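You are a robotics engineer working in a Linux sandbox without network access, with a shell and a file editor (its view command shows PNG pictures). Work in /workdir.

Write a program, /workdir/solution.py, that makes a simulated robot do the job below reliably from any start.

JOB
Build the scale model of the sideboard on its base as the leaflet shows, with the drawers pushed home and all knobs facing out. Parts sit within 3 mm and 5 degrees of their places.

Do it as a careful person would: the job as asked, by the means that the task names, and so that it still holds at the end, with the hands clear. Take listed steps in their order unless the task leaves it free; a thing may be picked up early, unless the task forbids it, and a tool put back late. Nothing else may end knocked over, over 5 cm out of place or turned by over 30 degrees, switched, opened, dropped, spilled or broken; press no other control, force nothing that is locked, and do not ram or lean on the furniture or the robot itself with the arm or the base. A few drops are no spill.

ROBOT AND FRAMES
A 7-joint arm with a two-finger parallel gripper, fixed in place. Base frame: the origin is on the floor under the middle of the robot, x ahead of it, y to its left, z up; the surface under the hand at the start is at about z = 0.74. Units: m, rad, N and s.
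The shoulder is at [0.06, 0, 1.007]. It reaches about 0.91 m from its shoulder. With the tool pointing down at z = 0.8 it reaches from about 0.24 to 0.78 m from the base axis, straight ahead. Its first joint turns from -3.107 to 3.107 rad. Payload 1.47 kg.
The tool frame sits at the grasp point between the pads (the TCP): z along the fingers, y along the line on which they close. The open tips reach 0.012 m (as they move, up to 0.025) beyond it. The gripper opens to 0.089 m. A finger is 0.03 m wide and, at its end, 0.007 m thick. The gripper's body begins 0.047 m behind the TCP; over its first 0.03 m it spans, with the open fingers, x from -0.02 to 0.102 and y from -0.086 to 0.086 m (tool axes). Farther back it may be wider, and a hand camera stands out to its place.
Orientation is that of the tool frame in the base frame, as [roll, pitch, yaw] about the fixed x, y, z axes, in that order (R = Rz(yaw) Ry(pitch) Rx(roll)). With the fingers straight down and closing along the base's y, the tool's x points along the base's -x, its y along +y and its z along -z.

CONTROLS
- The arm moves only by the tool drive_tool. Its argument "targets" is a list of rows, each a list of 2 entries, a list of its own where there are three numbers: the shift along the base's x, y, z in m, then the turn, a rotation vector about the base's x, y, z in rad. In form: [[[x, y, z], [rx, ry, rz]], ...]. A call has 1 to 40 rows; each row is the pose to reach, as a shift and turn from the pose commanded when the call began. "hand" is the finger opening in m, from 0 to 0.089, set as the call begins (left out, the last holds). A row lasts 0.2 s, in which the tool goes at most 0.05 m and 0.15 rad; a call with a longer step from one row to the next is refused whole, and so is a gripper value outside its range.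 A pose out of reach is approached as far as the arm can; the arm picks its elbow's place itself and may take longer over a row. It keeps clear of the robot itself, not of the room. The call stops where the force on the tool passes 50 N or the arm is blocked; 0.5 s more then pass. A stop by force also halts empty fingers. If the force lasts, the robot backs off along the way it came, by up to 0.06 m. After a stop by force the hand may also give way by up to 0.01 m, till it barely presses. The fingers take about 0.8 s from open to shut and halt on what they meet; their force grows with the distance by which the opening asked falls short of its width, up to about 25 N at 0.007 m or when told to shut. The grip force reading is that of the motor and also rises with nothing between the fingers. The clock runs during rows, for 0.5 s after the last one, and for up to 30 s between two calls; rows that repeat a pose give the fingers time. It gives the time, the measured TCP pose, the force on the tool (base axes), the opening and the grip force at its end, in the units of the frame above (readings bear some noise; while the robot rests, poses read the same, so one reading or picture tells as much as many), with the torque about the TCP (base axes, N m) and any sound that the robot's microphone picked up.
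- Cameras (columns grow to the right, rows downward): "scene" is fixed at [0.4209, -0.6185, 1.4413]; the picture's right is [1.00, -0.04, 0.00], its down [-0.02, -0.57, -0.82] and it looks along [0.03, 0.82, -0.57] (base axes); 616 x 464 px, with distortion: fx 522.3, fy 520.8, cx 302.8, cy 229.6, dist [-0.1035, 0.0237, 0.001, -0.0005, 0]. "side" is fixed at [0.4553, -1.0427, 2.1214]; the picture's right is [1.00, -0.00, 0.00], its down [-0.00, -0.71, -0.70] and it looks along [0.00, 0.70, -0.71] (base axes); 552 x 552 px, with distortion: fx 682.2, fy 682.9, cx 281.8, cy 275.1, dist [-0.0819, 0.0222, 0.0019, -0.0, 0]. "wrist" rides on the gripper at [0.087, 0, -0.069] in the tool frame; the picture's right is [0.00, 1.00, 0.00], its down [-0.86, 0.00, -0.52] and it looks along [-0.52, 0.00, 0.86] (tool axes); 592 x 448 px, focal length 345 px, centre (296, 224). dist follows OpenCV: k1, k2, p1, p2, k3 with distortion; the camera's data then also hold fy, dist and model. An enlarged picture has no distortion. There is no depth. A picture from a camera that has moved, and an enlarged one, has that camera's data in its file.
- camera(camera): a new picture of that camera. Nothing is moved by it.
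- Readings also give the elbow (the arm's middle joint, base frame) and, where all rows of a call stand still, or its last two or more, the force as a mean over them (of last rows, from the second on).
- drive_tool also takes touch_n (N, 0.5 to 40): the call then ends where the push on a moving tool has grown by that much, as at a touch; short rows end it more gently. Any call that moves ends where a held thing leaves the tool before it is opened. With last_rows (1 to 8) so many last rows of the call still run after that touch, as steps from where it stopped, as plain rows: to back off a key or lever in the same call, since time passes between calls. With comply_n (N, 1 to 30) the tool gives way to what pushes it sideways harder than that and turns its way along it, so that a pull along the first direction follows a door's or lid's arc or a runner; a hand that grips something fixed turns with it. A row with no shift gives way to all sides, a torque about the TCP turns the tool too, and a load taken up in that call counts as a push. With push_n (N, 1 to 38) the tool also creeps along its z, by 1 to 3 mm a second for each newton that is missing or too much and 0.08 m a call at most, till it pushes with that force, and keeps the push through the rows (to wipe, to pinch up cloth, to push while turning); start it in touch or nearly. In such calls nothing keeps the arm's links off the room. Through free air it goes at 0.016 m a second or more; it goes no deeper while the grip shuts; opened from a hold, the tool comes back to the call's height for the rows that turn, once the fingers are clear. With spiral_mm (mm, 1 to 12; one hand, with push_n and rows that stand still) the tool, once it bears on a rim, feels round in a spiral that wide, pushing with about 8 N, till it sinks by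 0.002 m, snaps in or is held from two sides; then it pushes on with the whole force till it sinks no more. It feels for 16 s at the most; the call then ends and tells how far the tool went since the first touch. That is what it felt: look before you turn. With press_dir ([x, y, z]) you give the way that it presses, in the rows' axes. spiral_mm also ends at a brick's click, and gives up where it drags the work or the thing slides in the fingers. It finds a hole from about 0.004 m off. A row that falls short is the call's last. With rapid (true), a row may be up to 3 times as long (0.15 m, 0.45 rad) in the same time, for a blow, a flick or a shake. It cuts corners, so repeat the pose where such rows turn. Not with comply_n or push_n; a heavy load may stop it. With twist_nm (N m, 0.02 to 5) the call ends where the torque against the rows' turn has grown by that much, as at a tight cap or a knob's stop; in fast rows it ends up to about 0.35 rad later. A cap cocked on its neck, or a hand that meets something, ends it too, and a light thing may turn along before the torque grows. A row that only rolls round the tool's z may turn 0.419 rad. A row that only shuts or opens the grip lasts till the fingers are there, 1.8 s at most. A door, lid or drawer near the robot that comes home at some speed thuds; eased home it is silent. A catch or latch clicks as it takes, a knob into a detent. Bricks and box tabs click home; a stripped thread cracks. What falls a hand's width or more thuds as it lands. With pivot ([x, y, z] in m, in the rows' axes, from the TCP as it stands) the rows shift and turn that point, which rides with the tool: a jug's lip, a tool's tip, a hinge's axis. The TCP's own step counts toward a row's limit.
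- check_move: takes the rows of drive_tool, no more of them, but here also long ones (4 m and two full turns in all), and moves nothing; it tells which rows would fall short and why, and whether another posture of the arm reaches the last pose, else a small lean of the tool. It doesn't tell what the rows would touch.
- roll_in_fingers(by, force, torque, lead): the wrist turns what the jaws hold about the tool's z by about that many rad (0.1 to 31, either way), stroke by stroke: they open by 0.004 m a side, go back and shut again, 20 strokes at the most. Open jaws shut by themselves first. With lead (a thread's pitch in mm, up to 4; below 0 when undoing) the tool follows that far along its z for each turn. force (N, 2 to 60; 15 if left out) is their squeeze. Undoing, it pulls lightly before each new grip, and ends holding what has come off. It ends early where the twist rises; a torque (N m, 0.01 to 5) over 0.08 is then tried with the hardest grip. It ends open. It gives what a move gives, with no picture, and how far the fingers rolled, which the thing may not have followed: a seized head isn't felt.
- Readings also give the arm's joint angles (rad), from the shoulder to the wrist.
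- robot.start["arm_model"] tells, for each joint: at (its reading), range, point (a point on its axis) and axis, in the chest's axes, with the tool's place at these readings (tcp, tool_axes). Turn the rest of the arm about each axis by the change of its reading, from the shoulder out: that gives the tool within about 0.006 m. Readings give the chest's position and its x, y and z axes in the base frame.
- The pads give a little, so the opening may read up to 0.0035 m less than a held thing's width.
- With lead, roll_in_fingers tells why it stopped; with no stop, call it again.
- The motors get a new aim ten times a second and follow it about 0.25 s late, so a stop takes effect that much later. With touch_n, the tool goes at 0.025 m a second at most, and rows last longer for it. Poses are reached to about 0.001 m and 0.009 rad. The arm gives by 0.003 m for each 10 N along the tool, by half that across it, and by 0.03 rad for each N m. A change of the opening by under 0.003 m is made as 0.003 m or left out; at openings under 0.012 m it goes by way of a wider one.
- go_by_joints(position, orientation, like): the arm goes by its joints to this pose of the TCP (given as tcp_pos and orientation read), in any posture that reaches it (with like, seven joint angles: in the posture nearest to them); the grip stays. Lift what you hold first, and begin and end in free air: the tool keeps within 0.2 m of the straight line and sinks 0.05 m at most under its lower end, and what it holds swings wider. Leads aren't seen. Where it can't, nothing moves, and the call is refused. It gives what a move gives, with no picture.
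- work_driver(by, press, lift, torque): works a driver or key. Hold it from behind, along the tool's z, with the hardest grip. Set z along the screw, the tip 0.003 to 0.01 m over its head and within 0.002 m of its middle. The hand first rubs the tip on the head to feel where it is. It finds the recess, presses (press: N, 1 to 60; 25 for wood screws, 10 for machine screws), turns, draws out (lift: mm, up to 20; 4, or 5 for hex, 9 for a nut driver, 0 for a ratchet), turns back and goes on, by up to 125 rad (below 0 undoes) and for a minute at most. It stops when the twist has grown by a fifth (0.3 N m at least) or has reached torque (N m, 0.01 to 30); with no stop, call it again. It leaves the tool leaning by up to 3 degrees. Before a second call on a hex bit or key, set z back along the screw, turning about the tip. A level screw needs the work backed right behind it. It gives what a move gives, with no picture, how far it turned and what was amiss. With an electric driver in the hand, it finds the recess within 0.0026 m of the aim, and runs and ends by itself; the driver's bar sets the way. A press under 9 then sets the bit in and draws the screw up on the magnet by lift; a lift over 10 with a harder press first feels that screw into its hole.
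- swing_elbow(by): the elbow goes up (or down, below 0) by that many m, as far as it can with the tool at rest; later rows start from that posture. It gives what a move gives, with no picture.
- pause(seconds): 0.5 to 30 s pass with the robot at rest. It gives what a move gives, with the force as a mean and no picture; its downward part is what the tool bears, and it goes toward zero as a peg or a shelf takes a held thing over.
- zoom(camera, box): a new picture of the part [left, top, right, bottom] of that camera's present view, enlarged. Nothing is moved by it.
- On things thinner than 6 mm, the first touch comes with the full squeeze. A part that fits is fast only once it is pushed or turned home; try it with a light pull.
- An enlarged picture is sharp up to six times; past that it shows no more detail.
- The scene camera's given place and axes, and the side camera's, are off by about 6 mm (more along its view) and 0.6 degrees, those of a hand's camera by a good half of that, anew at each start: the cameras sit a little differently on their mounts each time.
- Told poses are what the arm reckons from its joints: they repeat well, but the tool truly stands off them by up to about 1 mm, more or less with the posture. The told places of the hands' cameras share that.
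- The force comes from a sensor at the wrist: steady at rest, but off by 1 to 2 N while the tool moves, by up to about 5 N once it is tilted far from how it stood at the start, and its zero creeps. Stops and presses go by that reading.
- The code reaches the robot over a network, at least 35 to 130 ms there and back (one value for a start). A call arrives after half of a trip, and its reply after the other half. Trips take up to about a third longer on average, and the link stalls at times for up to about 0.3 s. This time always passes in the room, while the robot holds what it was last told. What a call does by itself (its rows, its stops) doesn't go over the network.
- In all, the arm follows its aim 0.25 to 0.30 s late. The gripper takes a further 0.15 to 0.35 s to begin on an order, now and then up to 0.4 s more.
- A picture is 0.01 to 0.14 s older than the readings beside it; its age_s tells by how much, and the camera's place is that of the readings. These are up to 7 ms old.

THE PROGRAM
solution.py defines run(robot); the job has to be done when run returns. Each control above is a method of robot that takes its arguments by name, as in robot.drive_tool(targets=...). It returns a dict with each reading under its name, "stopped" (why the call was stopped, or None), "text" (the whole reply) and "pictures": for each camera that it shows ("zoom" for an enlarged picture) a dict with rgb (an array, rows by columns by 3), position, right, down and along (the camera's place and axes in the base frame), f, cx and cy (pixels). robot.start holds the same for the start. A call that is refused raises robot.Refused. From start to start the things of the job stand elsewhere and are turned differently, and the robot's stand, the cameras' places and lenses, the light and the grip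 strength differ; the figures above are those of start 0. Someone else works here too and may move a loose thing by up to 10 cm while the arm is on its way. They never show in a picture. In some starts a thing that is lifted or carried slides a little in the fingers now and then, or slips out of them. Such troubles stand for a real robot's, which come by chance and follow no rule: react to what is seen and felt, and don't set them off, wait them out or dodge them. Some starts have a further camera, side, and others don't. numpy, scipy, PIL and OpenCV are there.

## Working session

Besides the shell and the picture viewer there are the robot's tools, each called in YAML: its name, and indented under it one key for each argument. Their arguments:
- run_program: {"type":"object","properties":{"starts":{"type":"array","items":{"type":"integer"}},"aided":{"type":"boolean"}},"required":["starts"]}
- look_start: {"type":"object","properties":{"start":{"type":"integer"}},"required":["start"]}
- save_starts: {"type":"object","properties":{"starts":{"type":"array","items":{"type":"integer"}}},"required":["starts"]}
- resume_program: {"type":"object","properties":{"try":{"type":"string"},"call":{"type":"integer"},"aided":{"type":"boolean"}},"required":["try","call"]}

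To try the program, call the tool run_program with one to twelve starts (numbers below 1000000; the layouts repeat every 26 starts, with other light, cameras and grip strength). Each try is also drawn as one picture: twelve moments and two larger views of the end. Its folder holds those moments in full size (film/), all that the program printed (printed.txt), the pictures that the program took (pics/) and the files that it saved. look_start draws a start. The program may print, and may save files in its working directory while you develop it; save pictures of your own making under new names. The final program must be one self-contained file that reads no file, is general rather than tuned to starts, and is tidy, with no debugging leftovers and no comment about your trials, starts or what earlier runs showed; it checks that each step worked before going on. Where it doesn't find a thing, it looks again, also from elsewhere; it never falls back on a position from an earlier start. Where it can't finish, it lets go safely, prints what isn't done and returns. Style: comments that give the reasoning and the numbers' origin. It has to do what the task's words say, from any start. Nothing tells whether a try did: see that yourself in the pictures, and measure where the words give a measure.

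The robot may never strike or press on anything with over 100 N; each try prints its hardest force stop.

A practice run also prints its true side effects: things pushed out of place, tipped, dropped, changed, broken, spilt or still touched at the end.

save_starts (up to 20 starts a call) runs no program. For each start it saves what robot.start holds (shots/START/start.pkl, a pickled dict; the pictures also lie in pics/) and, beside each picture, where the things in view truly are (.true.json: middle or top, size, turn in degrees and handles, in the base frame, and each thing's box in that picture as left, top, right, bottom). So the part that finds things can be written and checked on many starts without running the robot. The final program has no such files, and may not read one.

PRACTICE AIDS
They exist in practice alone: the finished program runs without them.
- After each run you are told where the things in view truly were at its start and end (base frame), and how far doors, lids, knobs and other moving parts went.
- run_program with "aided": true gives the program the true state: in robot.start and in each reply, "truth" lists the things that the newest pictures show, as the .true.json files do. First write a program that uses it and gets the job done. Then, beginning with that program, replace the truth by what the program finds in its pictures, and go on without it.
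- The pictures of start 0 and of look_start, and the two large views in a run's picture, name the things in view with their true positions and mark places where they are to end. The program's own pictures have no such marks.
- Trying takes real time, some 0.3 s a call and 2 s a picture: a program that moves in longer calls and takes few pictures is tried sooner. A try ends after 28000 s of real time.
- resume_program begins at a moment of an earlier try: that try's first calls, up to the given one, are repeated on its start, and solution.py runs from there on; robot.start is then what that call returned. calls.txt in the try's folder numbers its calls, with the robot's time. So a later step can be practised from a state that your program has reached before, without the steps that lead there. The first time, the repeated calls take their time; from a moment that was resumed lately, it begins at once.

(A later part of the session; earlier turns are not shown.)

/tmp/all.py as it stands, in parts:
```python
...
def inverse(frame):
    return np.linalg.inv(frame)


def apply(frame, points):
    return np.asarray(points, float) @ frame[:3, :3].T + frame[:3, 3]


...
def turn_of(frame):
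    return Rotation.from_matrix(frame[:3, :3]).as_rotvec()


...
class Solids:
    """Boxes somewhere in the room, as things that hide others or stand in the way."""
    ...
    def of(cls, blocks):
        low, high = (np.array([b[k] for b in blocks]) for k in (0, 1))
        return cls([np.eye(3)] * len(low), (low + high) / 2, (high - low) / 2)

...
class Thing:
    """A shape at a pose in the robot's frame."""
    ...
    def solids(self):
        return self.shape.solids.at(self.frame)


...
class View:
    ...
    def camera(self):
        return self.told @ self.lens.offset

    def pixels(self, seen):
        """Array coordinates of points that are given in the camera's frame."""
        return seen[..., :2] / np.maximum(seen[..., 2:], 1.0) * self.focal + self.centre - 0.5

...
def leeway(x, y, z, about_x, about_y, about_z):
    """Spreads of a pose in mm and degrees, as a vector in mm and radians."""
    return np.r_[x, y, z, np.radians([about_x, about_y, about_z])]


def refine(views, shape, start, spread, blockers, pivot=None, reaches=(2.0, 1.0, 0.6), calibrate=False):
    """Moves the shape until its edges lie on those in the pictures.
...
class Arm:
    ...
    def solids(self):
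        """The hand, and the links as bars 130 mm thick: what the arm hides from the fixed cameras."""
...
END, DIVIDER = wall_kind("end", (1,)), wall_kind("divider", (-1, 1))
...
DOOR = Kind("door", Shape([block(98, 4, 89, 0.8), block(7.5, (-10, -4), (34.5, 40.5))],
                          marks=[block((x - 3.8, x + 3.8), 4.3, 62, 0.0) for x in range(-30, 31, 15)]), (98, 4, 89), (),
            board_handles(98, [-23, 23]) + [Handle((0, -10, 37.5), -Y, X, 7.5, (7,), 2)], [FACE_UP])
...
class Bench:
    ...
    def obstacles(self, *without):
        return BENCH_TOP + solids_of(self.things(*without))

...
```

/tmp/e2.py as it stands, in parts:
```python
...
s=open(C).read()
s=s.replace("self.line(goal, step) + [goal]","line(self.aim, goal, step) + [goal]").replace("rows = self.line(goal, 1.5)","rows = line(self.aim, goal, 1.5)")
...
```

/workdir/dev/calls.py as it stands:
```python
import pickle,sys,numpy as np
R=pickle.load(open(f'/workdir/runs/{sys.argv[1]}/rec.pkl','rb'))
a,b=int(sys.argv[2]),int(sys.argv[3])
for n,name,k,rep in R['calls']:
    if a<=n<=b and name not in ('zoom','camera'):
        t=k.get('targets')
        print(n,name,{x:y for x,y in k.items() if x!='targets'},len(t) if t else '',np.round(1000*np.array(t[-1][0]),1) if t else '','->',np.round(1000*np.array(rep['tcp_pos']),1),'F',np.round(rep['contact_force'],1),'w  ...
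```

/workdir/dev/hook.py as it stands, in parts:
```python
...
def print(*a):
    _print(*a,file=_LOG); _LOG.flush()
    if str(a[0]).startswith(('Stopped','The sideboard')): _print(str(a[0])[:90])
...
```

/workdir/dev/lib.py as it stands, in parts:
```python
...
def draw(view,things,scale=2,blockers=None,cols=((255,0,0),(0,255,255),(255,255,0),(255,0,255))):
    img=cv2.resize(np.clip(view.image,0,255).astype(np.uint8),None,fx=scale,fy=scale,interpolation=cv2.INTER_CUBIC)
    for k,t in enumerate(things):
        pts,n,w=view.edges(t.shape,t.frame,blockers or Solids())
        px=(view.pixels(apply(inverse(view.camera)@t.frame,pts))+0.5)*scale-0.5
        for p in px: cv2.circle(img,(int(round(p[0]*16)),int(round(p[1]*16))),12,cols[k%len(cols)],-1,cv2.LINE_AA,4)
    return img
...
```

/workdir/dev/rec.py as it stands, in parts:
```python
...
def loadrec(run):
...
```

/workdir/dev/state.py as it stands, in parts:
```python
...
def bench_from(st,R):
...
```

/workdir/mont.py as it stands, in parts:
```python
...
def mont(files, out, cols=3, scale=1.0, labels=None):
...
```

View /workdir/runs/035_start111/film.png

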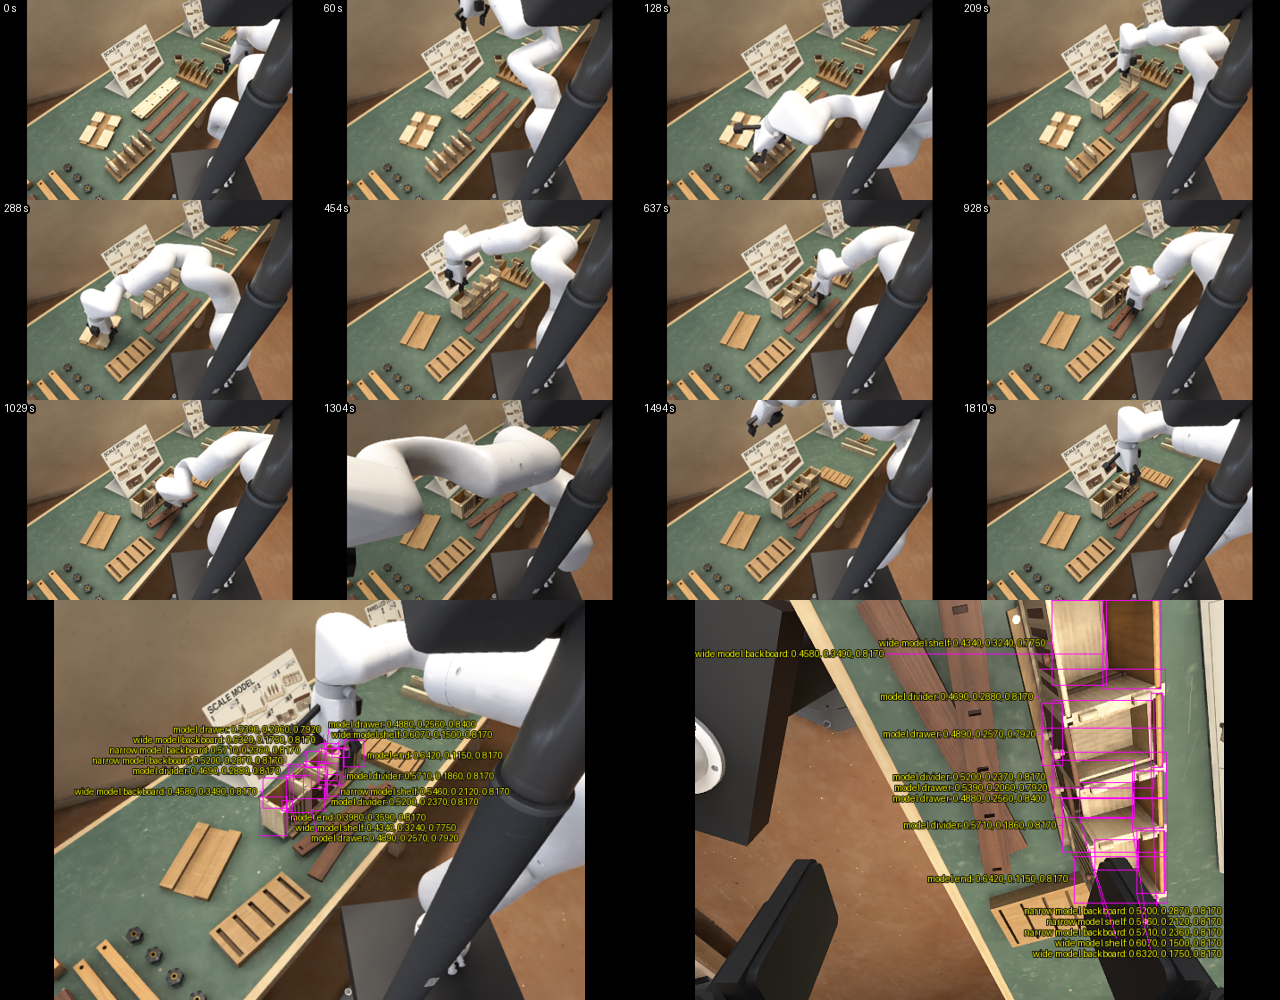

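```bash
cd /workdir; grep -n -A32 "fill call 570" runs/035_start111/log.txt | cut -c1-220; dev/py dev/calls.py 035_start111 571 598; dev/py -m dev.rec 035_start111 249 250 251 252 253 254 255 256
```

```text
543:fill call 570 t=873 cpu=101: ===== top plank lens (-0.2 1.2 8.1 | -0.2 -0.1 0.3)
544-    #367 come_over locate PLANK pics [244, 245] score 0.95 shown 87 d=(0.3 0.1 -0.1 | -0.0 0.1 0.1)
545-pick call 575 t=884 cpu=101: top plank at (360.3 131.8 745.0 | 0.0 -0.0 132.8) tilt 0 cost 0.00 w 42 d 9 tool [ 24. 328. 765. 109.   0.  -0.]
546-put call 579 t=891 cpu=101: (-0.0 21.0 95.5 | -0.0 0.0 0.0) w=41.5 q=[ 0.8 -0.1 -0.4  2.8 -0.1  0.5 -1.9]
547-    #368 look_round refine guide pics [246] score 0.88 shown 99 d=(0.3 0.5 0.1 | 0.0 0.0 0.0)
548-    #369 look_round refine guide pics [247] score 0.92 shown 433 d=(0.2 0.3 -0.0 | 0.0 0.0 0.0)
549-    #370 look_round refine guide pics [248] score 0.93 shown 410 d=(0.0 0.4 0.1 | -0.0 0.0 0.0)
550-    #371 look_in_hand refine PLANK pics [246, 247, 248] score 0.88 shown 142 d=(-1.1 0.6 -0.1 | -0.1 0.2 0.1)
551-    #372 look_in_hand locate PLANK pics [246, 247, 248] score 0.88 shown 142 d=(-1.2 0.6 -0.1 | -0.1 0.2 0.2)
552-    #373 look_round refine guide pics [249] score 0.93 shown 100 d=(0.4 0.6 -0.0 | 0.0 0.0 0.0)
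553-    #374 look_round refine guide pics [250] score 0.92 shown 369 d=(0.2 0.4 -0.0 | 0.0 0.0 0.0)
554-    #375 look_round refine guide pics [251] score 0.96 shown 350 d=(-0.1 0.4 0.1 | 0.0 0.0 0.0)
555-    #376 look_in_hand refine PLANK pics [249, 250, 251] score 0.87 shown 142 d=(-0.1 0.1 -0.0 | -0.0 0.0 0.0)
556-    #377 look_in_hand locate PLANK pics [249, 250, 251] score 0.87 shown 142 d=(-0.1 0.1 -0.0 | -0.0 0.0 0.0)
557-  left -3.5 short
558-    #378 look_round refine guide pics [252] score 0.93 shown 148 d=(0.2 0.4 -0.0 | 0.0 0.0 -0.0)
559-    #379 look_round refine guide pics [253] score 0.93 shown 360 d=(0.2 0.2 -0.0 | 0.0 0.0 -0.0)
560-    #380 look_round refine guide pics [254] score 0.95 shown 342 d=(-0.1 0.3 0.1 | 0.0 0.0 -0.0)
561-    #381 look_at_seat locate PLANK pics [252, 253, 254] score 0.88 shown 193 d=(-0.7 0.4 -0.7 | -0.2 0.4 0.1)
562-  seated: [-0.7  0.4 -0.7] 0.4 0.88/194 proud 0.6
563-fill call 596 t=910 cpu=104: ===== top plank lens (-0.2 1.2 8.1 | -0.2 -0.1 0.3)
564-    #382 come_over locate PLANK pics [255, 256] score 0.93 shown 44 d=(1.2 -0.7 -0.0 | 0.0 0.1 0.0)
565-drag call 600 t=922 cpu=109: top plank by [-32. -30.   0.] turn 0 tool [ 27. 409. 775. -73.   0.  -0.]
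566-      call 602 t=925 drive_tool stopped: stopped in row 7: the force on the tool changed by as much as was asked; the commanded pose now lies on the row's line, as far along as the tool got F=[-0.3, 0.1, 1.2] w=0.0
567-    #383 come_over locate PLANK pics [257, 258] score 0.45 shown 87 d=(-1.0 8.0 -0.0 | -0.0 0.0 4.0)
568-    #384 come_over locate PLANK pics [257, 258] score 0.47 shown 87 d=(-1.1 8.0 -0.3 | -0.3 0.1 4.1)
569-    #385 come_over locate PLANK pics [257, 258] score 0.66 shown 87 d=(-3.2 6.3 -0.2 | -0.0 -0.1 8.6)
570-Trying again: the top plank is not where it was.
571-find_again call 611 t=942 cpu=110: top plank at (391.2 157.5 745.5 | 0.0 0.0 -45.2) spot [391. 157. 746.]
572-    #386 recognise refine PLANK pics [266, 267, 268] score 0.21 shown 784 d=(-0.1 0.1 0.7 | 0.1 -0.2 -0.1)
573-  recognised [(0.21, 785, [391.0, 158.0, 746.0]), (0.94, 1445, [444.0, 177.0, 753.0]), (0.93, 1445, [444.0, 177.0, 753.0]), (0.93, 1445, [444.0, 177.0, 753.0])]
574-  search_near pics [259, 260, 261, 262, 263, 264, 265, 266, 267, 268] True (444.5 177.4 752.6 | 158.0 -59.8 -4.6) cpu=153
575-    #387 come_over locate PLANK pics [269, 270] score 0.95 shown 213 d=(0.2 -0.0 -0.4 | 0.1 -0.0 -0.1)
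571 drive_tool {'hand': 0.0536} 22 [-311.7  134.6    0. ] -> [286.3 244.4 921.5] F [0.3 0.3 0.6] w 53.9 g 0.0 
572 drive_tool {'hand': 0.0536} 7 [-26.7  -2.8 -42.4] -> [259.6 241.4 879. ] F [0.2 0.1 0.8] w 53.9 g 0.2 
574 drive_tool {'hand': 0.0536} 9 [ 101.7 -110.2  -69.8] -> [361.4 130.7 809.3] F [0.  0.1 0.7] w 53.9 g 0.1 
576 drive_tool {} 2 [  0.1   0.8 -30.1] -> [361.2 131.5 779.1] F [0.2 0.2 0.8] w 53.9 g 0.1 
577 drive_tool {'touch_n': 5.0} 11 [  0.   0. -14.] -> [361.6 131.7 765.6] F [0.3 0.2 1. ] w 53.9 g 0.1 
578 drive_tool {'hand': 0.0296} 1 [0. 0. 0.] -> [361.6 131.6 765.6] F [0.4 0.  0.8] w 41.5 g 27.8 
579 drive_tool {} 3 [ 0.  0. 20.] -> [361.7 131.7 785.4] F [ 0.   0.2 -0.3] w 41.5 g 26.9 
580 drive_tool {} 27 [159.1 108.9 134.7] -> [520.7 240.7 919.6] F [ 0.   0.3 -0.6] w 41.5 g 28.6 
581 drive_tool {} 4 [13.8 11.   0. ] -> [534.6 252.  919.7] F [ 0.1  0.1 -0.4] w 41.5 g 27.8 
585 drive_tool {} 2 [  0.9  -1.2 -20.5] -> [535.1 250.8 899.3] F [-0.1  0.1 -0.5] w 41.5 g 28.0 
589 drive_tool {} 2 [ 0.2 -0.1 -1. ] -> [535.2 250.9 898.8] F [-0.1  0.4 -0.2] w 41.5 g 27.8 
590 drive_tool {'touch_n': 5.0} 10 [  0.    0.  -13.5] -> [535.7 251.3 887.7] F [-0.8 -0.2  3.8] w 41.5 g 27.8 
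591 drive_tool {'hand': np.float64(0.048600000000000004)} 1 [0. 0. 0.] -> [535.6 251.3 887.7] F [0.1 0.1 0.9] w 48.4 g 0.1 
592 drive_tool {} 2 [-0. -0. 15.] -> [535.5 250.9 900.2] F [0.1 0.3 0.8] w 48.4 g 0.1 
593 drive_tool {'hand': 0.05} 2 [ 0.  0. 30.] -> [535.3 251.  930.5] F [0.2 0.  0.9] w 48.4 g 0.0 
597 drive_tool {'hand': 0.0} 10 [  -5.6 -168.6  -45.3] -> [529.7  82.1 884.5] F [0.  0.2 1. ] w 0.0 g 22.4 
```

View /workdir/v/a.png

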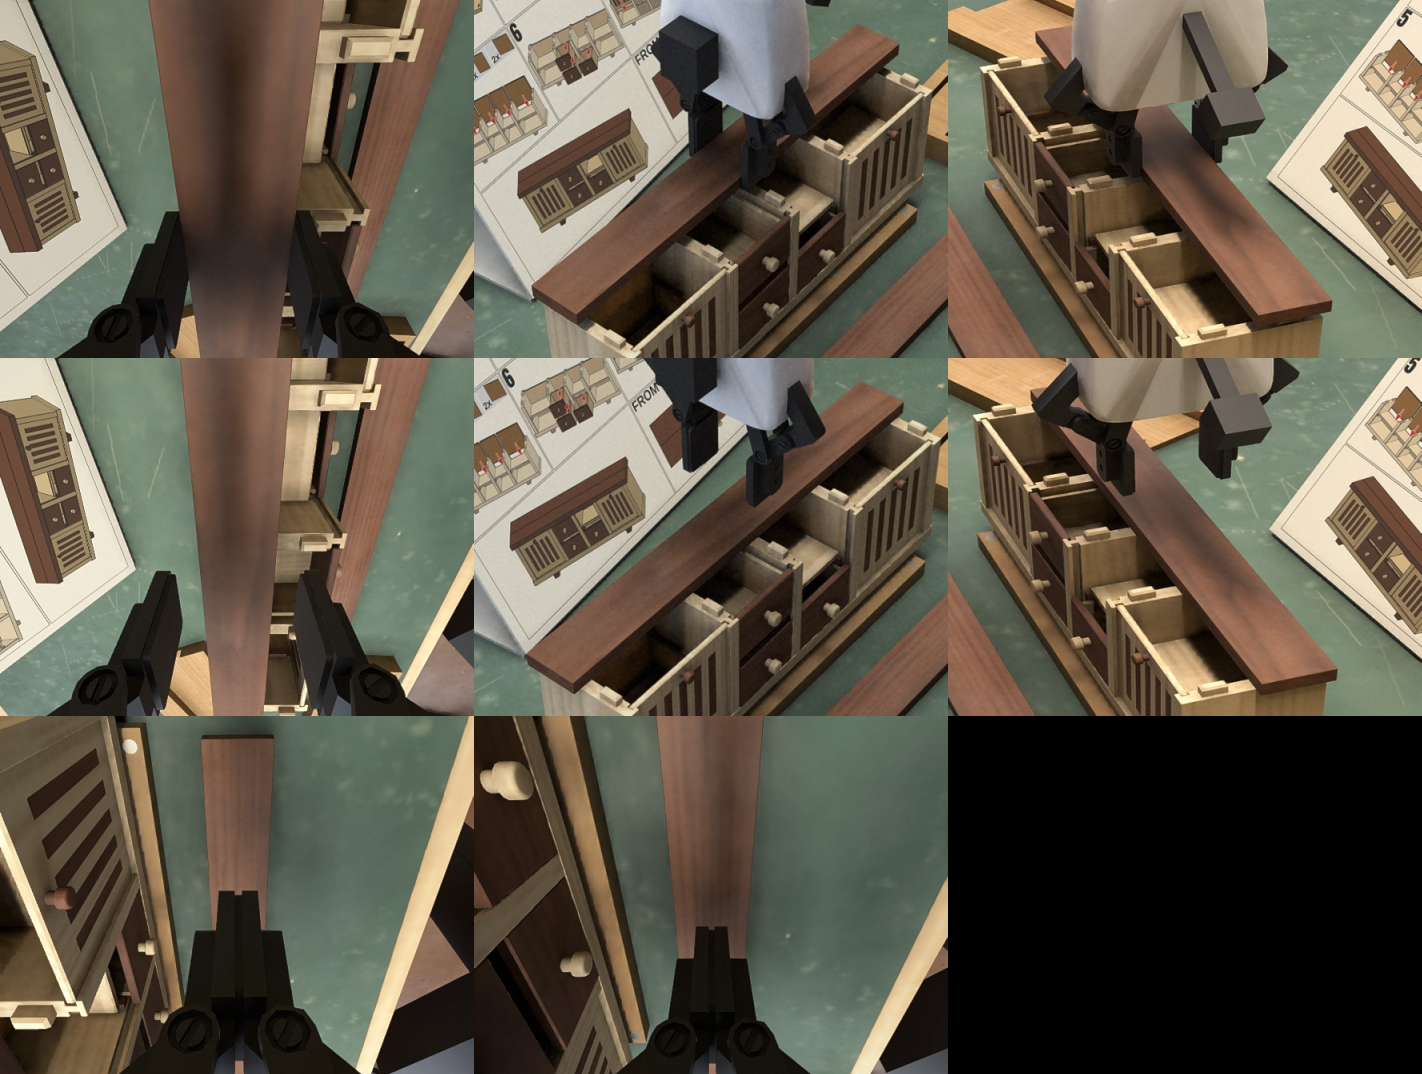

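```bash
cd /workdir; ls runs/035_start111/film runs/035_start111/pics | tr '\n' ' ' | grep -oE "[0-9]+_[0-9]+s.png|(59[0-9]|6[01][0-9])_[a-z]+.png" | tr '\n' ' '; dev/py - <<'E'
from dev.rec import *
V,rec,R=loadrec('035_start111')
ims=[cv2.resize(V[i].image.astype(np.uint8),(592,448)) for i in (257,258,260,261)]
import glob
ims+=[cv2.resize(cv2.imread(f)[:,:,::-1],(592,448)) for f in sorted(glob.glob('runs/035_start111/film/*'))[7:9]]
mont(ims,'v/a.png',3,1.0)
for n,name,k,rep in R['calls']:
    if 593<=n<=612 and name=='drive_tool': print(n,rep['time_s'],np.round(rep['joint angles'],2),np.round(rep['elbow'],2),[l for l in rep['text'].split('\n') if 'heard' in l])
E
```

```text
00_0s.png 01_60s.png 02_128s.png 03_209s.png 04_288s.png 05_454s.png 06_637s.png 07_928s.png 08_1029s.png 09_1304s.png 10_1494s.png 11_1810s.png 593_zoom.png 594_zoom.png 595_zoom.png 597_zoom.png 603_zoom.png 604_zoom.png 605_zoom.png 607_zoom.png 608_zoom.png 609_zoom.png 615_zoom.png 616_zoom.png 617_zoom.png 593 910.3 [ 0.67  0.26 -0.2   1.83  0.05  1.06  1.24] [0.16 0.07 1.28] []
597 919.1 [ 0.48  0.13 -0.31  2.14  0.05  0.87  0.93] [0.14 0.03 1.29] []
599 921.8 [ 0.62  0.07 -0.14  2.45  0.02  0.63  1.25] [0.12 0.04 1.3 ] []
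601 923.1 [ 0.61  0.16 -0.13  2.47  0.05  0.51  1.22] [0.14 0.05 1.29] []
602 925.2 [ 0.61  0.18 -0.13  2.47  0.05  0.5   1.22] [0.15 0.05 1.29] []
603 928.3 [ 0.59  0.07 -0.15  2.62  0.03  0.45  1.2 ] [0.12 0.03 1.3 ] []
604 929.3 [ 0.59 -0.   -0.15  2.62  0.    0.53  1.23] [0.11 0.02 1.3 ] []
605 935.4 [ 1.08 -0.3  -0.25  2.62 -0.1   0.81 -1.18] [ 0.05 -0.04  1.3 ] []
606 936.9 [ 1.12 -0.3  -0.26  2.62 -0.11  0.81 -1.4 ] [ 0.06 -0.04  1.3 ] []
608 939.5 [ 0.97 -0.05 -0.53  2.61 -0.04  0.58 -1.88] [0.1  0.01 1.3 ] []
611 941.9 [ 0.94 -0.17 -0.51  2.57 -0.12  0.72 -1.82] [ 0.08 -0.02  1.3 ] []
612 948.1 [ 0.44 -0.34 -0.14  2.36 -0.05  1.11  0.94] [ 0.02 -0.03  1.3 ] []
```

View /workdir/v/a.png

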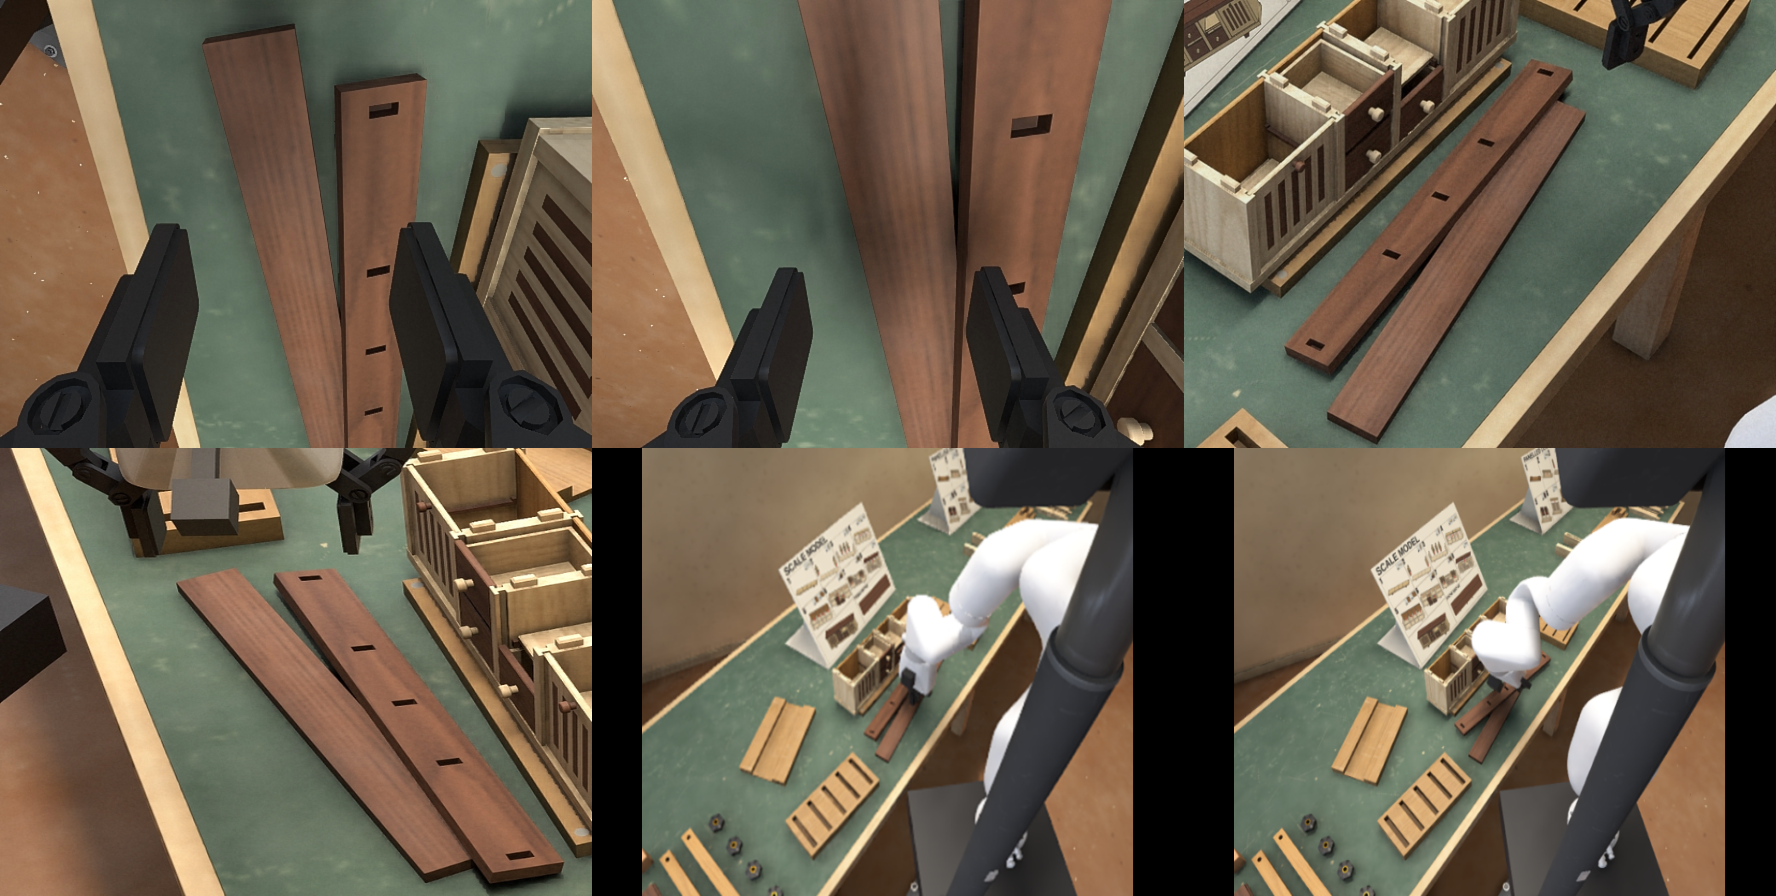

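```bash
cd /workdir; grep -E "fill call|look_at_seat locate" runs/035_start111/log.txt | cut -c1-100 | sed -n '11,60p' | grep -A2 -E "wide|door" | grep -v '^--' | cut -c1-90; dev/py - <<'E'
from dev.rec import *
V,rec,R=loadrec('035_start111')
base=R['states'][0]['base']
p=apply(base,(-123,0,55))
ims=[]
for i in range(100,262):
    d=R['views'][i]
    if d['lens']==0: continue
    v=V[i]; px=v.pixels(apply(inverse(v.camera),p[None]))[0]; s=v.focal*75/np.linalg.norm(v.camera[:3,3]-p)
    h,w=v.image.shape[:2]
    if s*.7<px[0]<w-s*.7 and s*.7<px[1]<h-s*.7:
        im=cv2.warpAffine(v.image.astype(np.uint8),np.array([[150/s,0,150-150/s*px[0]],[0,150/s,150-150/s*px[1]]]),(300,300))
        cv2.putText(im,f'{i} c{d["call"]}',(3,14),0,0.5,(255,255,0),1); ims.append(im)
print(len(ims))
mont(ims[-18:],'v/a.png',6,1.0)
E
```

```text
fill call 165 t=282 cpu=61: ===== wide shelf lens (-0.2 1.2 8.1 | -0.2 -0.1 0.3)
    #134 look_at_seat locate WIDE_SHELF pics [86, 87, 88] score 0.93 shown 62 d=(-0.6 0.3 
fill call 187 t=311 cpu=63: ===== wide shelf lens (-0.2 1.2 8.1 | -0.2 -0.1 0.3)
    #149 look_at_seat locate WIDE_SHELF pics [96, 97, 98] score 0.95 shown 70 d=(0.7 0.3 0
fill call 215 t=349 cpu=65: ===== narrow shelf lens (-0.2 1.2 8.1 | -0.2 -0.1 0.3)
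fill call 265 t=422 cpu=68: ===== wide backboard lens (-0.2 1.2 8.1 | -0.2 -0.1 0.3)
    #198 look_at_seat locate WIDE_BOARD pics [129, 130, 131] score 0.98 shown 67 d=(-1.1 -
fill call 287 t=454 cpu=70: ===== wide backboard lens (-0.2 1.2 8.1 | -0.2 -0.1 0.3)
    #213 look_at_seat locate WIDE_BOARD pics [139, 140, 141] score 0.99 shown 62 d=(0.2 0.
fill call 309 t=485 cpu=72: ===== narrow backboard lens (-0.2 1.2 8.1 | -0.2 -0.1 0.3)
fill call 485 t=755 cpu=94: ===== door lens (-0.2 1.2 8.1 | -0.2 -0.1 0.3)
    #351 look_at_seat locate DOOR pics [231, 232, 233] score 0.91 shown 416 d=(-0.4 0.1 0.
fill call 548 t=841 cpu=99: ===== door lens (-0.2 1.2 8.1 | -0.2 -0.1 0.3)
    #366 look_at_seat locate DOOR pics [241, 242, 243] score 0.93 shown 408 d=(0.1 0.2 0.3
fill call 570 t=873 cpu=101: ===== top plank lens (-0.2 1.2 8.1 | -0.2 -0.1 0.3)
35
```

View /workdir/v/a.png

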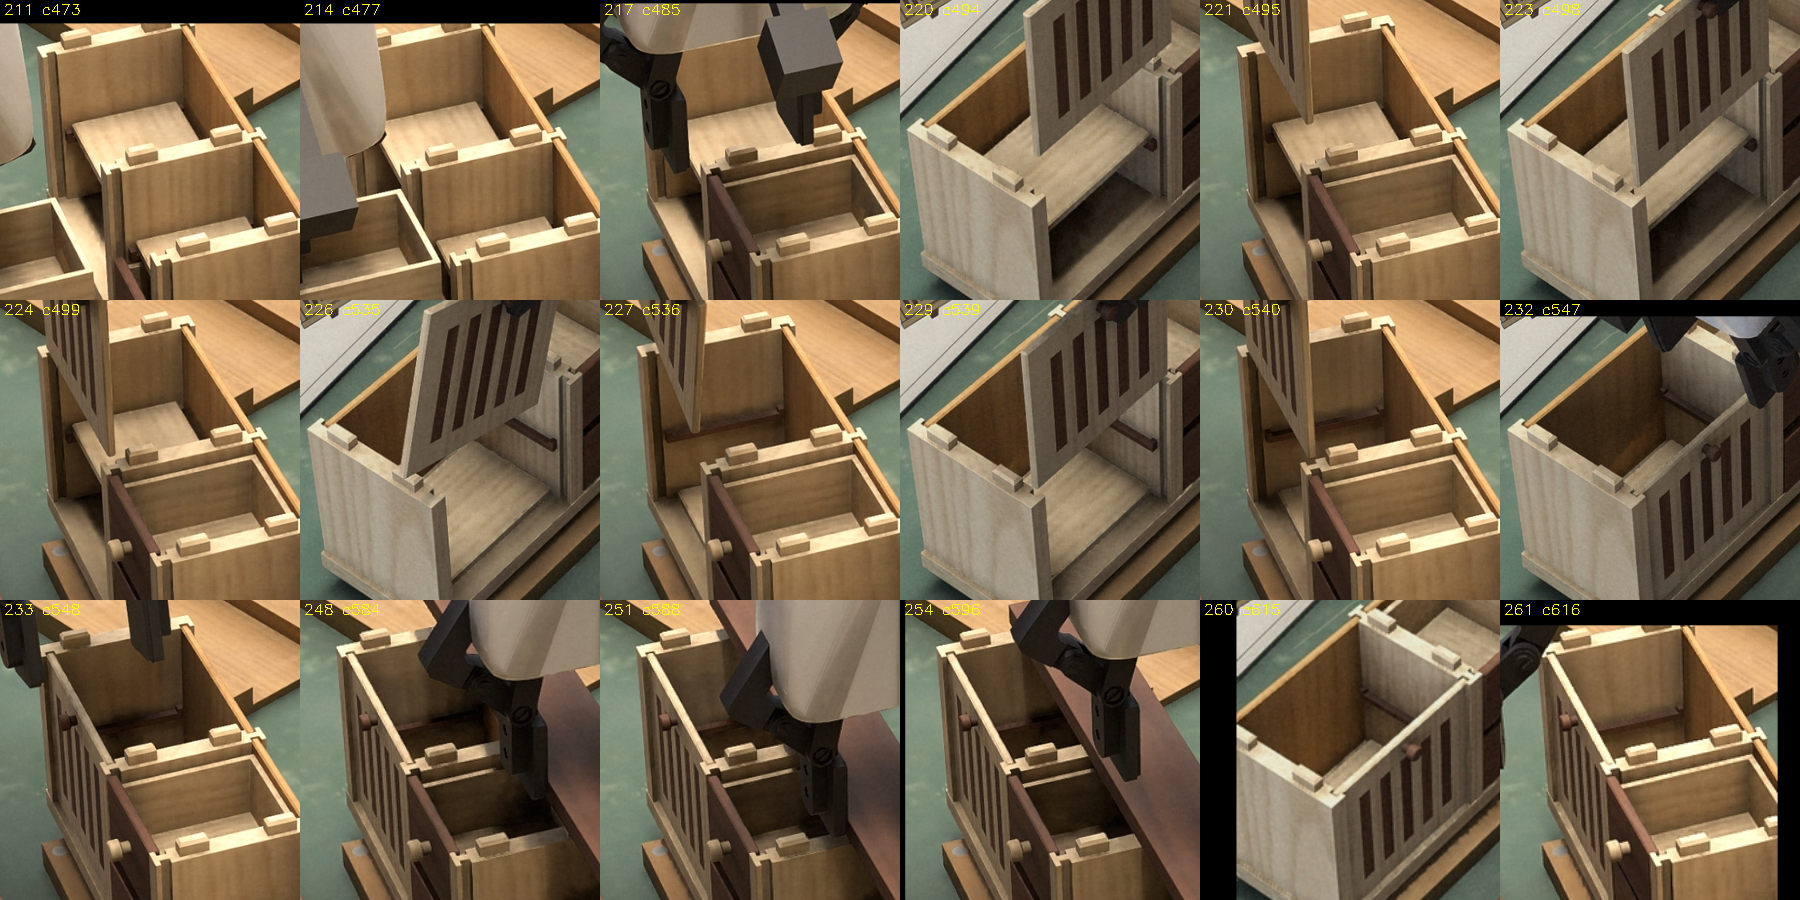

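```bash
cd /workdir; grep -A75 "fill call 485" runs/035_start111/log.txt | grep -v "drive_tool stopped\|look_round" | cut -c1-160 | head -52; dev/py dev/calls.py 035_start111 495 545 | cut -c1-120
```

```text
fill call 485 t=755 cpu=94: ===== door lens (-0.2 1.2 8.1 | -0.2 -0.1 0.3)
    #327 come_over locate DOOR pics [218] score 0.85 shown 105 d=(-4.0 0.2 0.0 | 0.0 -0.0 -0.1)
pick call 487 t=760 cpu=94: door at (608.7 -96.9 793.1 | 0.0 -0.0 -40.8) tilt 0 cost 0.00 w 4 d 16 tool [-11. 577. 846. -30.   0.  -0.]
put call 491 t=768 cpu=94: (-123.0 -35.0 44.5 | -0.0 0.0 0.0) w=4.1 q=[ 0.3  0.5 -0.6  1.7  0.4  1.   0.3]
    #331 look_in_hand refine DOOR pics [219, 220, 221] score 0.54 shown 351 d=(-1.4 -0.5 0.7 | 0.1 0.6 0.4)
    #332 look_in_hand locate DOOR pics [219, 220, 221] score 0.96 shown 344 d=(3.4 0.1 -0.2 | 0.0 -0.0 0.0)
    #336 look_in_hand refine DOOR pics [222, 223, 224] score 0.95 shown 342 d=(-0.0 -0.1 -0.1 | -0.0 0.1 0.0)
    #337 look_in_hand locate DOOR pics [222, 223, 224] score 0.95 shown 342 d=(-0.0 -0.1 -0.1 | -0.0 0.1 0.0)
  left 82.4 short
  left 82.4 push [ 0.  -0.  -0.1]
  left 79.4 short
  left 79.4 push [-0.3 -0.1 -1.5]
  left 77.1 short
  left 77.1 push [-0.4 -0.1 -0.8]
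  left 75.7 short
  left 75.7 push [ 0.1  0.8 -3.7]
  left 75.3 short
  left 75.3 push [ 0.   0.1 -3.3]
  left 74.7 short
  left 74.7 push [ 0.2  0.1 -1.3]
  left 73.1 short
  left 73.1 push [ 0.4  0.8 -3.5]
  left 72.6 short
  left 72.6 push [ 0.4 -0.  -3.6]
  left 73.2 short
  left 73.2 push [ 0.1  1.1 -2. ]
  left 72.2 short
  left 72.2 push [ 0.1  0.6 -3.7]
  left 71.8 short
  left 71.8 push [ 0.1  0.4 -3.4]
    #341 look_in_hand refine DOOR pics [225, 226, 227] score 0.41 shown 343 d=(0.1 0.1 0.1 | -0.4 -0.1 -0.4)
    #342 look_in_hand locate DOOR pics [225, 226, 227] score 0.95 shown 321 d=(-8.4 0.1 8.6 | 0.1 15.5 0.0)
    #346 look_in_hand refine DOOR pics [228, 229, 230] score 0.95 shown 335 d=(0.2 -0.0 -0.2 | 0.0 0.0 -0.0)
    #347 look_in_hand locate DOOR pics [228, 229, 230] score 0.95 shown 335 d=(0.2 -0.0 -0.2 | 0.0 0.0 -0.0)
  left 0.3 short
    #351 look_at_seat locate DOOR pics [231, 232, 233] score 0.91 shown 416 d=(-0.4 0.1 0.3 | 0.1 -0.0 -0.1)
  seated: [-0.4  0.1  0.3] 0.1 0.91/416 proud 0.3
fill call 548 t=841 cpu=99: ===== door lens (-0.2 1.2 8.1 | -0.2 -0.1 0.3)
    #352 come_over locate DOOR pics [234] score 0.91 shown 107 d=(-0.9 0.2 0.0 | -0.1 -0.1 0.1)
pick call 550 t=846 cpu=99: door at (636.0 -69.9 793.1 | -0.1 -0.2 -40.7) tilt 0 cost 0.00 w 4 d 16 tool [ -8. 599. 846. -33.  -0.  -0.]
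put call 554 t=854 cpu=99: (123.0 -35.0 44.5 | -0.0 0.0 0.0) w=4.1 q=[ 0.2  0.6 -0.4  1.6  0.2  1.   0.4]
    #356 look_in_hand refine DOOR pics [235, 236, 237] score 0.94 shown 342 d=(1.1 -0.0 0.3 | 0.0 0.0 0.1)
    #357 look_in_hand locate DOOR pics [235, 236, 237] score 0.95 shown 341 d=(1.1 -0.0 0.4 | 0.0 -0.2 0.1)
496 drive_tool {} 2 [ -1.8   2.5 -20. ] -> [422.8 284.8 964.4] F [0.2 0.2 0.3] w 4.1 g 25.5 
500 drive_tool {} 2 [-0.4  0.5 -1.4] -> [421.9 286.  962.3] F [0.4 0.2 0.2] w 4.1 g 25.4 
501 drive_tool {'touch_n': 5.0} 30 [  0.    0.  -96.5] -> [422.1 285.6 952.3] F [0.1 0.3 0.2] w 4.1 g 25.2 stopped in ro
502 drive_tool {} 2 [ 0.  0. -2.] -> [422.2 286.1 951.5] F [0.4 0.2 0.3] w 4.1 g 25.2 
503 drive_tool {} 2 [-0. -0.  3.] -> [422.2 285.9 953.9] F [0.1 0.1 0.1] w 4.1 g 25.7 
504 drive_tool {'touch_n': 5.0} 28 [  0.    0.  -86.9] -> [422.3 285.9 949.3] F [0.1 0.3 0.3] w 4.1 g 25.5 stopped in ro
505 drive_tool {} 2 [ 0.  0. -2.] -> [421.8 286.2 947.8] F [0.3 0.5 1.7] w 4.1 g 25.4 
506 drive_tool {} 2 [-0.5  0.5 15.6] -> [421.7 286.6 963.2] F [0.3 0.1 0.1] w 4.1 g 25.5 
507 drive_tool {'touch_n': 5.0} 30 [  0.    0.  -96.5] -> [421.7 287.2 947. ] F [-0.1  0.3  0.3] w 4.1 g 25.7 stopped in
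508 drive_tool {} 2 [ 0.  0. -2.] -> [422.  286.  945.4] F [0.1 0.4 0.9] w 4.1 g 25.0 
509 drive_tool {} 2 [-0.1  0.2  3. ] -> [421.5 286.8 948.5] F [0.1 0.3 0.2] w 4.1 g 25.7 
510 drive_tool {'touch_n': 5.0} 27 [  0.    0.  -81.6] -> [421.4 287.2 945.6] F [ 0.2 -0.1  1.4] w 4.1 g 26.3 stopped in
511 drive_tool {} 2 [ 0.  0. -2.] -> [421.5 287.1 945.2] F [-0.2 -0.6  3.8] w 4.1 g 25.6 
512 drive_tool {} 2 [-0.3 -0.4  3. ] -> [421.2 286.2 945.9] F [0.  0.4 0.3] w 4.1 g 25.4 
513 drive_tool {'touch_n': 5.0} 27 [  0.    0.  -80.2] -> [421.6 287.1 945.2] F [-0.1 -0.1  1.3] w 4.1 g 25.7 stopped in
514 drive_tool {} 2 [ 0.  0. -2.] -> [421.7 285.9 944.8] F [0.2 0.  3.4] w 4.1 g 25.0 
515 drive_tool {} 2 [ 0.4 -0.8 19.7] -> [421.8 284.8 962.9] F [0.  0.3 0.3] w 4.1 g 25.9 
516 drive_tool {'touch_n': 5.0} 30 [  0.    0.  -96.5] -> [421.6 285.8 944.6] F [0.3 0.6 0.2] w 4.1 g 25.4 stopped in ro
517 drive_tool {} 2 [ 0.  0. -2.] -> [421.4 285.8 943.1] F [0.1 0.1 1.6] w 4.1 g 25.9 
518 drive_tool {} 2 [ 0.1 -0.1  3. ] -> [421.2 285.6 945.8] F [-0.1  0.2  0.3] w 4.1 g 25.9 
519 drive_tool {'touch_n': 5.0} 26 [  0.    0.  -79.2] -> [421.8 285.5 943. ] F [-0.2 -0.1  1.7] w 4.1 g 25.8 stopped in
520 drive_tool {} 2 [ 0.  0. -2.] -> [421.9 285.6 942.6] F [-0.3 -0.5  3.8] w 4.1 g 26.2 
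521 drive_tool {} 2 [-0.2 -0.5  3. ] -> [421.8 284.7 943.3] F [0.  0.2 0.4] w 4.1 g 25.3 
522 drive_tool {'touch_n': 5.0} 26 [  0.    0.  -77.6] -> [421.9 285.2 942.5] F [0.1 0.  0.5] w 4.1 g 25.6 stopped in ro
523 drive_tool {} 2 [ 0.  0. -2.] -> [421.5 285.2 942. ] F [0.3 0.  3.9] w 4.1 g 25.6 
524 drive_tool {} 2 [ 1.1  1.6 22.4] -> [422.3 286.3 962.3] F [0.1 0.1 0.2] w 4.1 g 25.8 
525 drive_tool {'touch_n': 5.0} 30 [  0.    0.  -96.5] -> [422.3 286.8 943.1] F [-0.1 -0.4  0.8] w 4.1 g 25.9 stopped in
526 drive_tool {} 2 [ 0.  0. -2.] -> [422.5 286.7 942.5] F [-0.6 -0.7  2.2] w 4.1 g 25.9 
527 drive_tool {} 2 [-0.3 -0.4  3. ] -> [422.1 285.6 943.9] F [0.  0.1 0.4] w 4.1 g 26.2 
528 drive_tool {'touch_n': 5.0} 26 [  0.    0.  -77.7] -> [421.9 286.5 942.1] F [0.  0.  1.5] w 4.1 g 25.8 stopped in ro
529 drive_tool {} 2 [ 0.  0. -2.] -> [422.1 286.4 941.8] F [-0.2 -0.4  3.9] w 4.1 g 25.6 
530 drive_tool {} 2 [ 0.3 -0.6 22.8] -> [422.  285.5 962.7] F [0.1 0.  0.2] w 4.1 g 25.9 
531 drive_tool {'touch_n': 5.0} 30 [  0.    0.  -96.5] -> [422.5 285.6 941.7] F [ 0.  -0.1  1.5] w 4.1 g 25.7 stopped in
532 drive_tool {} 2 [ 0.  0. -2.] -> [422.8 285.4 941.3] F [-0.1 -0.4  3.6] w 4.1 g 25.7 
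533 drive_tool {} 2 [-0.5  0.5 24.2] -> [421.7 285.8 964. ] F [0.  0.2 0.2] w 4.1 g 26.0 
537 drive_tool {} 3 [-2.7  2.8 -3. ] -> [419.2 288.8 960.8] F [0.3 0.4 0.3] w 4.1 g 25.4 
541 drive_tool {} 2 [-0.3  0.1 -0.3] -> [419.4 288.7 960.7] F [0.2 0.4 0.3] w 4.1 g 25.5 
542 drive_tool {'touch_n': 5.0} 30 [  0.    0.  -96.5] -> [419.1 288.9 867.6] F [-0.1 -0.1  1. ] w 4.1 g 25.7 stopped in
543 drive_tool {'hand': np.float64(0.012)} 1 [0. 0. 0.] -> [419.5 289.1 868. ] F [1.4 0.9 1.1] w 11.6 g 0.1 
544 drive_tool {} 3 [ 0.  0. 22.] -> [419.  288.4 889.6] F [0.  0.3 0.4] w 11.9 g 0.1 
545 drive_tool {'hand': 0.05} 2 [ 0.  0. 30.] -> [419.  288.9 919.9] F [0.1 0.3 0.4] w 49.9 g 0.0 
```

```bash
cd /workdir; grep -A16 "fill call 485" runs/035_start111/log.txt | grep "look_round" | cut -c1-160; dev/py -m dev.rec 035_start111 r337 r333 r334 r335
```

```text
    #328 look_round refine guide pics [219] score 0.91 shown 144 d=(0.0 0.5 0.1 | 0.0 0.0 0.1)
    #329 look_round refine guide pics [220] score 0.93 shown 444 d=(0.3 0.5 -0.1 | 0.0 0.0 0.0)
    #330 look_round refine guide pics [221] score 0.96 shown 353 d=(-0.2 0.7 0.0 | 0.0 -0.0 -0.0)
    #333 look_round refine guide pics [222] score 0.90 shown 130 d=(-0.0 0.6 0.1 | 0.0 0.0 0.1)
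    #334 look_round refine guide pics [223] score 0.91 shown 412 d=(0.3 0.5 -0.1 | 0.0 0.0 0.0)
    #335 look_round refine guide pics [224] score 0.93 shown 336 d=(-0.0 0.7 0.0 | 0.0 -0.0 -0.0)Traceback (most recent call last):
  File "<frozen runpy>", line 203, in _run_module_as_main
  File "<frozen runpy>", line 88, in _run_code
  File "/workdir/dev/rec.py", line 34, in <module>
    ims+=[draw(v,[Thing(shape_of(r),r['frame'])],1,blockers_of(r)) for v in V.of(r)[-3:]]
          ~~~~^^^^^^^^^^^^^^^^^^^^^^^^^^^^^^^^^^^^^^^^^^^^^^^^^^^^
  File "/workdir/dev/lib.py", line 24, in draw
    pts,n,w=view.edges(t.shape,t.frame,blockers or Solids())
            ~~~~~~~~~~^^^^^^^^^^^^^^^^^^^^^^^^^^^^^^^^^^^^^^
  File "/tmp/all.py", line 329, in edges
    towards = inverse(to_camera)[:3, 3] - shape.points
                                          ^^^^^^^^^^^^
AttributeError: 'NoneType' object has no attribute 'points'
```

View /workdir/v/a.png

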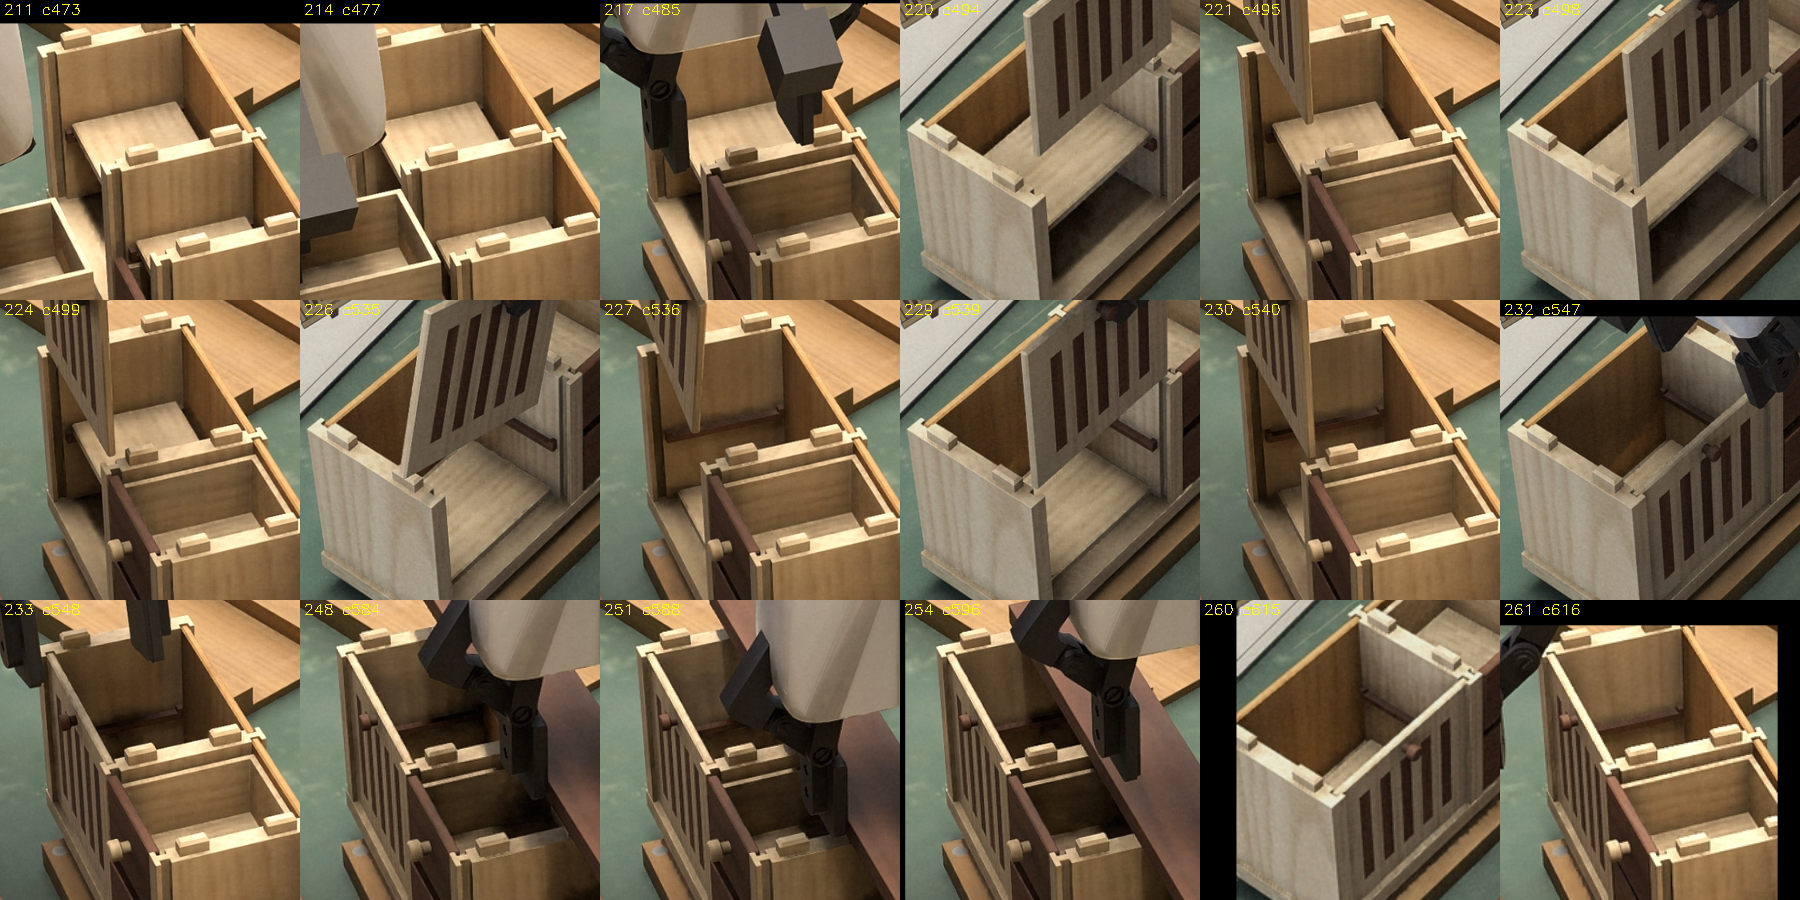

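```bash
cd /workdir; dev/py - <<'E'
from dev.state import *
V,rec,R=loadrec('035_start111')
st=[s for s in R['states'] if sum(p[-1] for p in s['parts'])==16][0]
b=bench_from(st,R); r=rec[337]
walls=[p for p in b.parts if p.seated and p.kind in (END,DIVIDER)]
door=Thing(DOOR.shape,r['frame'])
print(apply(inverse(b.base.frame),r['frame'][:3,3]).round(2),np.degrees(turn_of(inverse(b.base.frame)@r['frame'])).round(2))
ims=[]
vs=V.of(r)
for v in vs:
    ims.append(cv2.resize(draw(v,[door]+walls,1,b.obstacles()+door.solids()) if 0 else draw(v,[door]+walls,1,Solids()),(888,672)))
for w in walls:
    f=refine(vs,w.shape,w.frame,leeway(1,1,.3,1,1,1),b.obstacles(w)+door.solids())
    print(apply(inverse(b.base.frame),apply(f.frame,(0,0,45))).round(2),'%.2f %.0f'%(f.score,f.shown))
mont(ims,'v/a.png',2,1.0)
E
```

```text
[-122.05  -35.17  138.83] [ 0.   -0.32  0.2 ]
[72.02 -0.13 90.05] 0.86 102
[174.   0.  90.] 0.00 0
[ 0.000e+00 -2.000e-02  9.001e+01] 0.93 165
[-1.7395e+02 -3.0000e-02  9.0040e+01] 0.93 284
[-7.198e+01  1.000e-02  9.002e+01] 0.94 257
```

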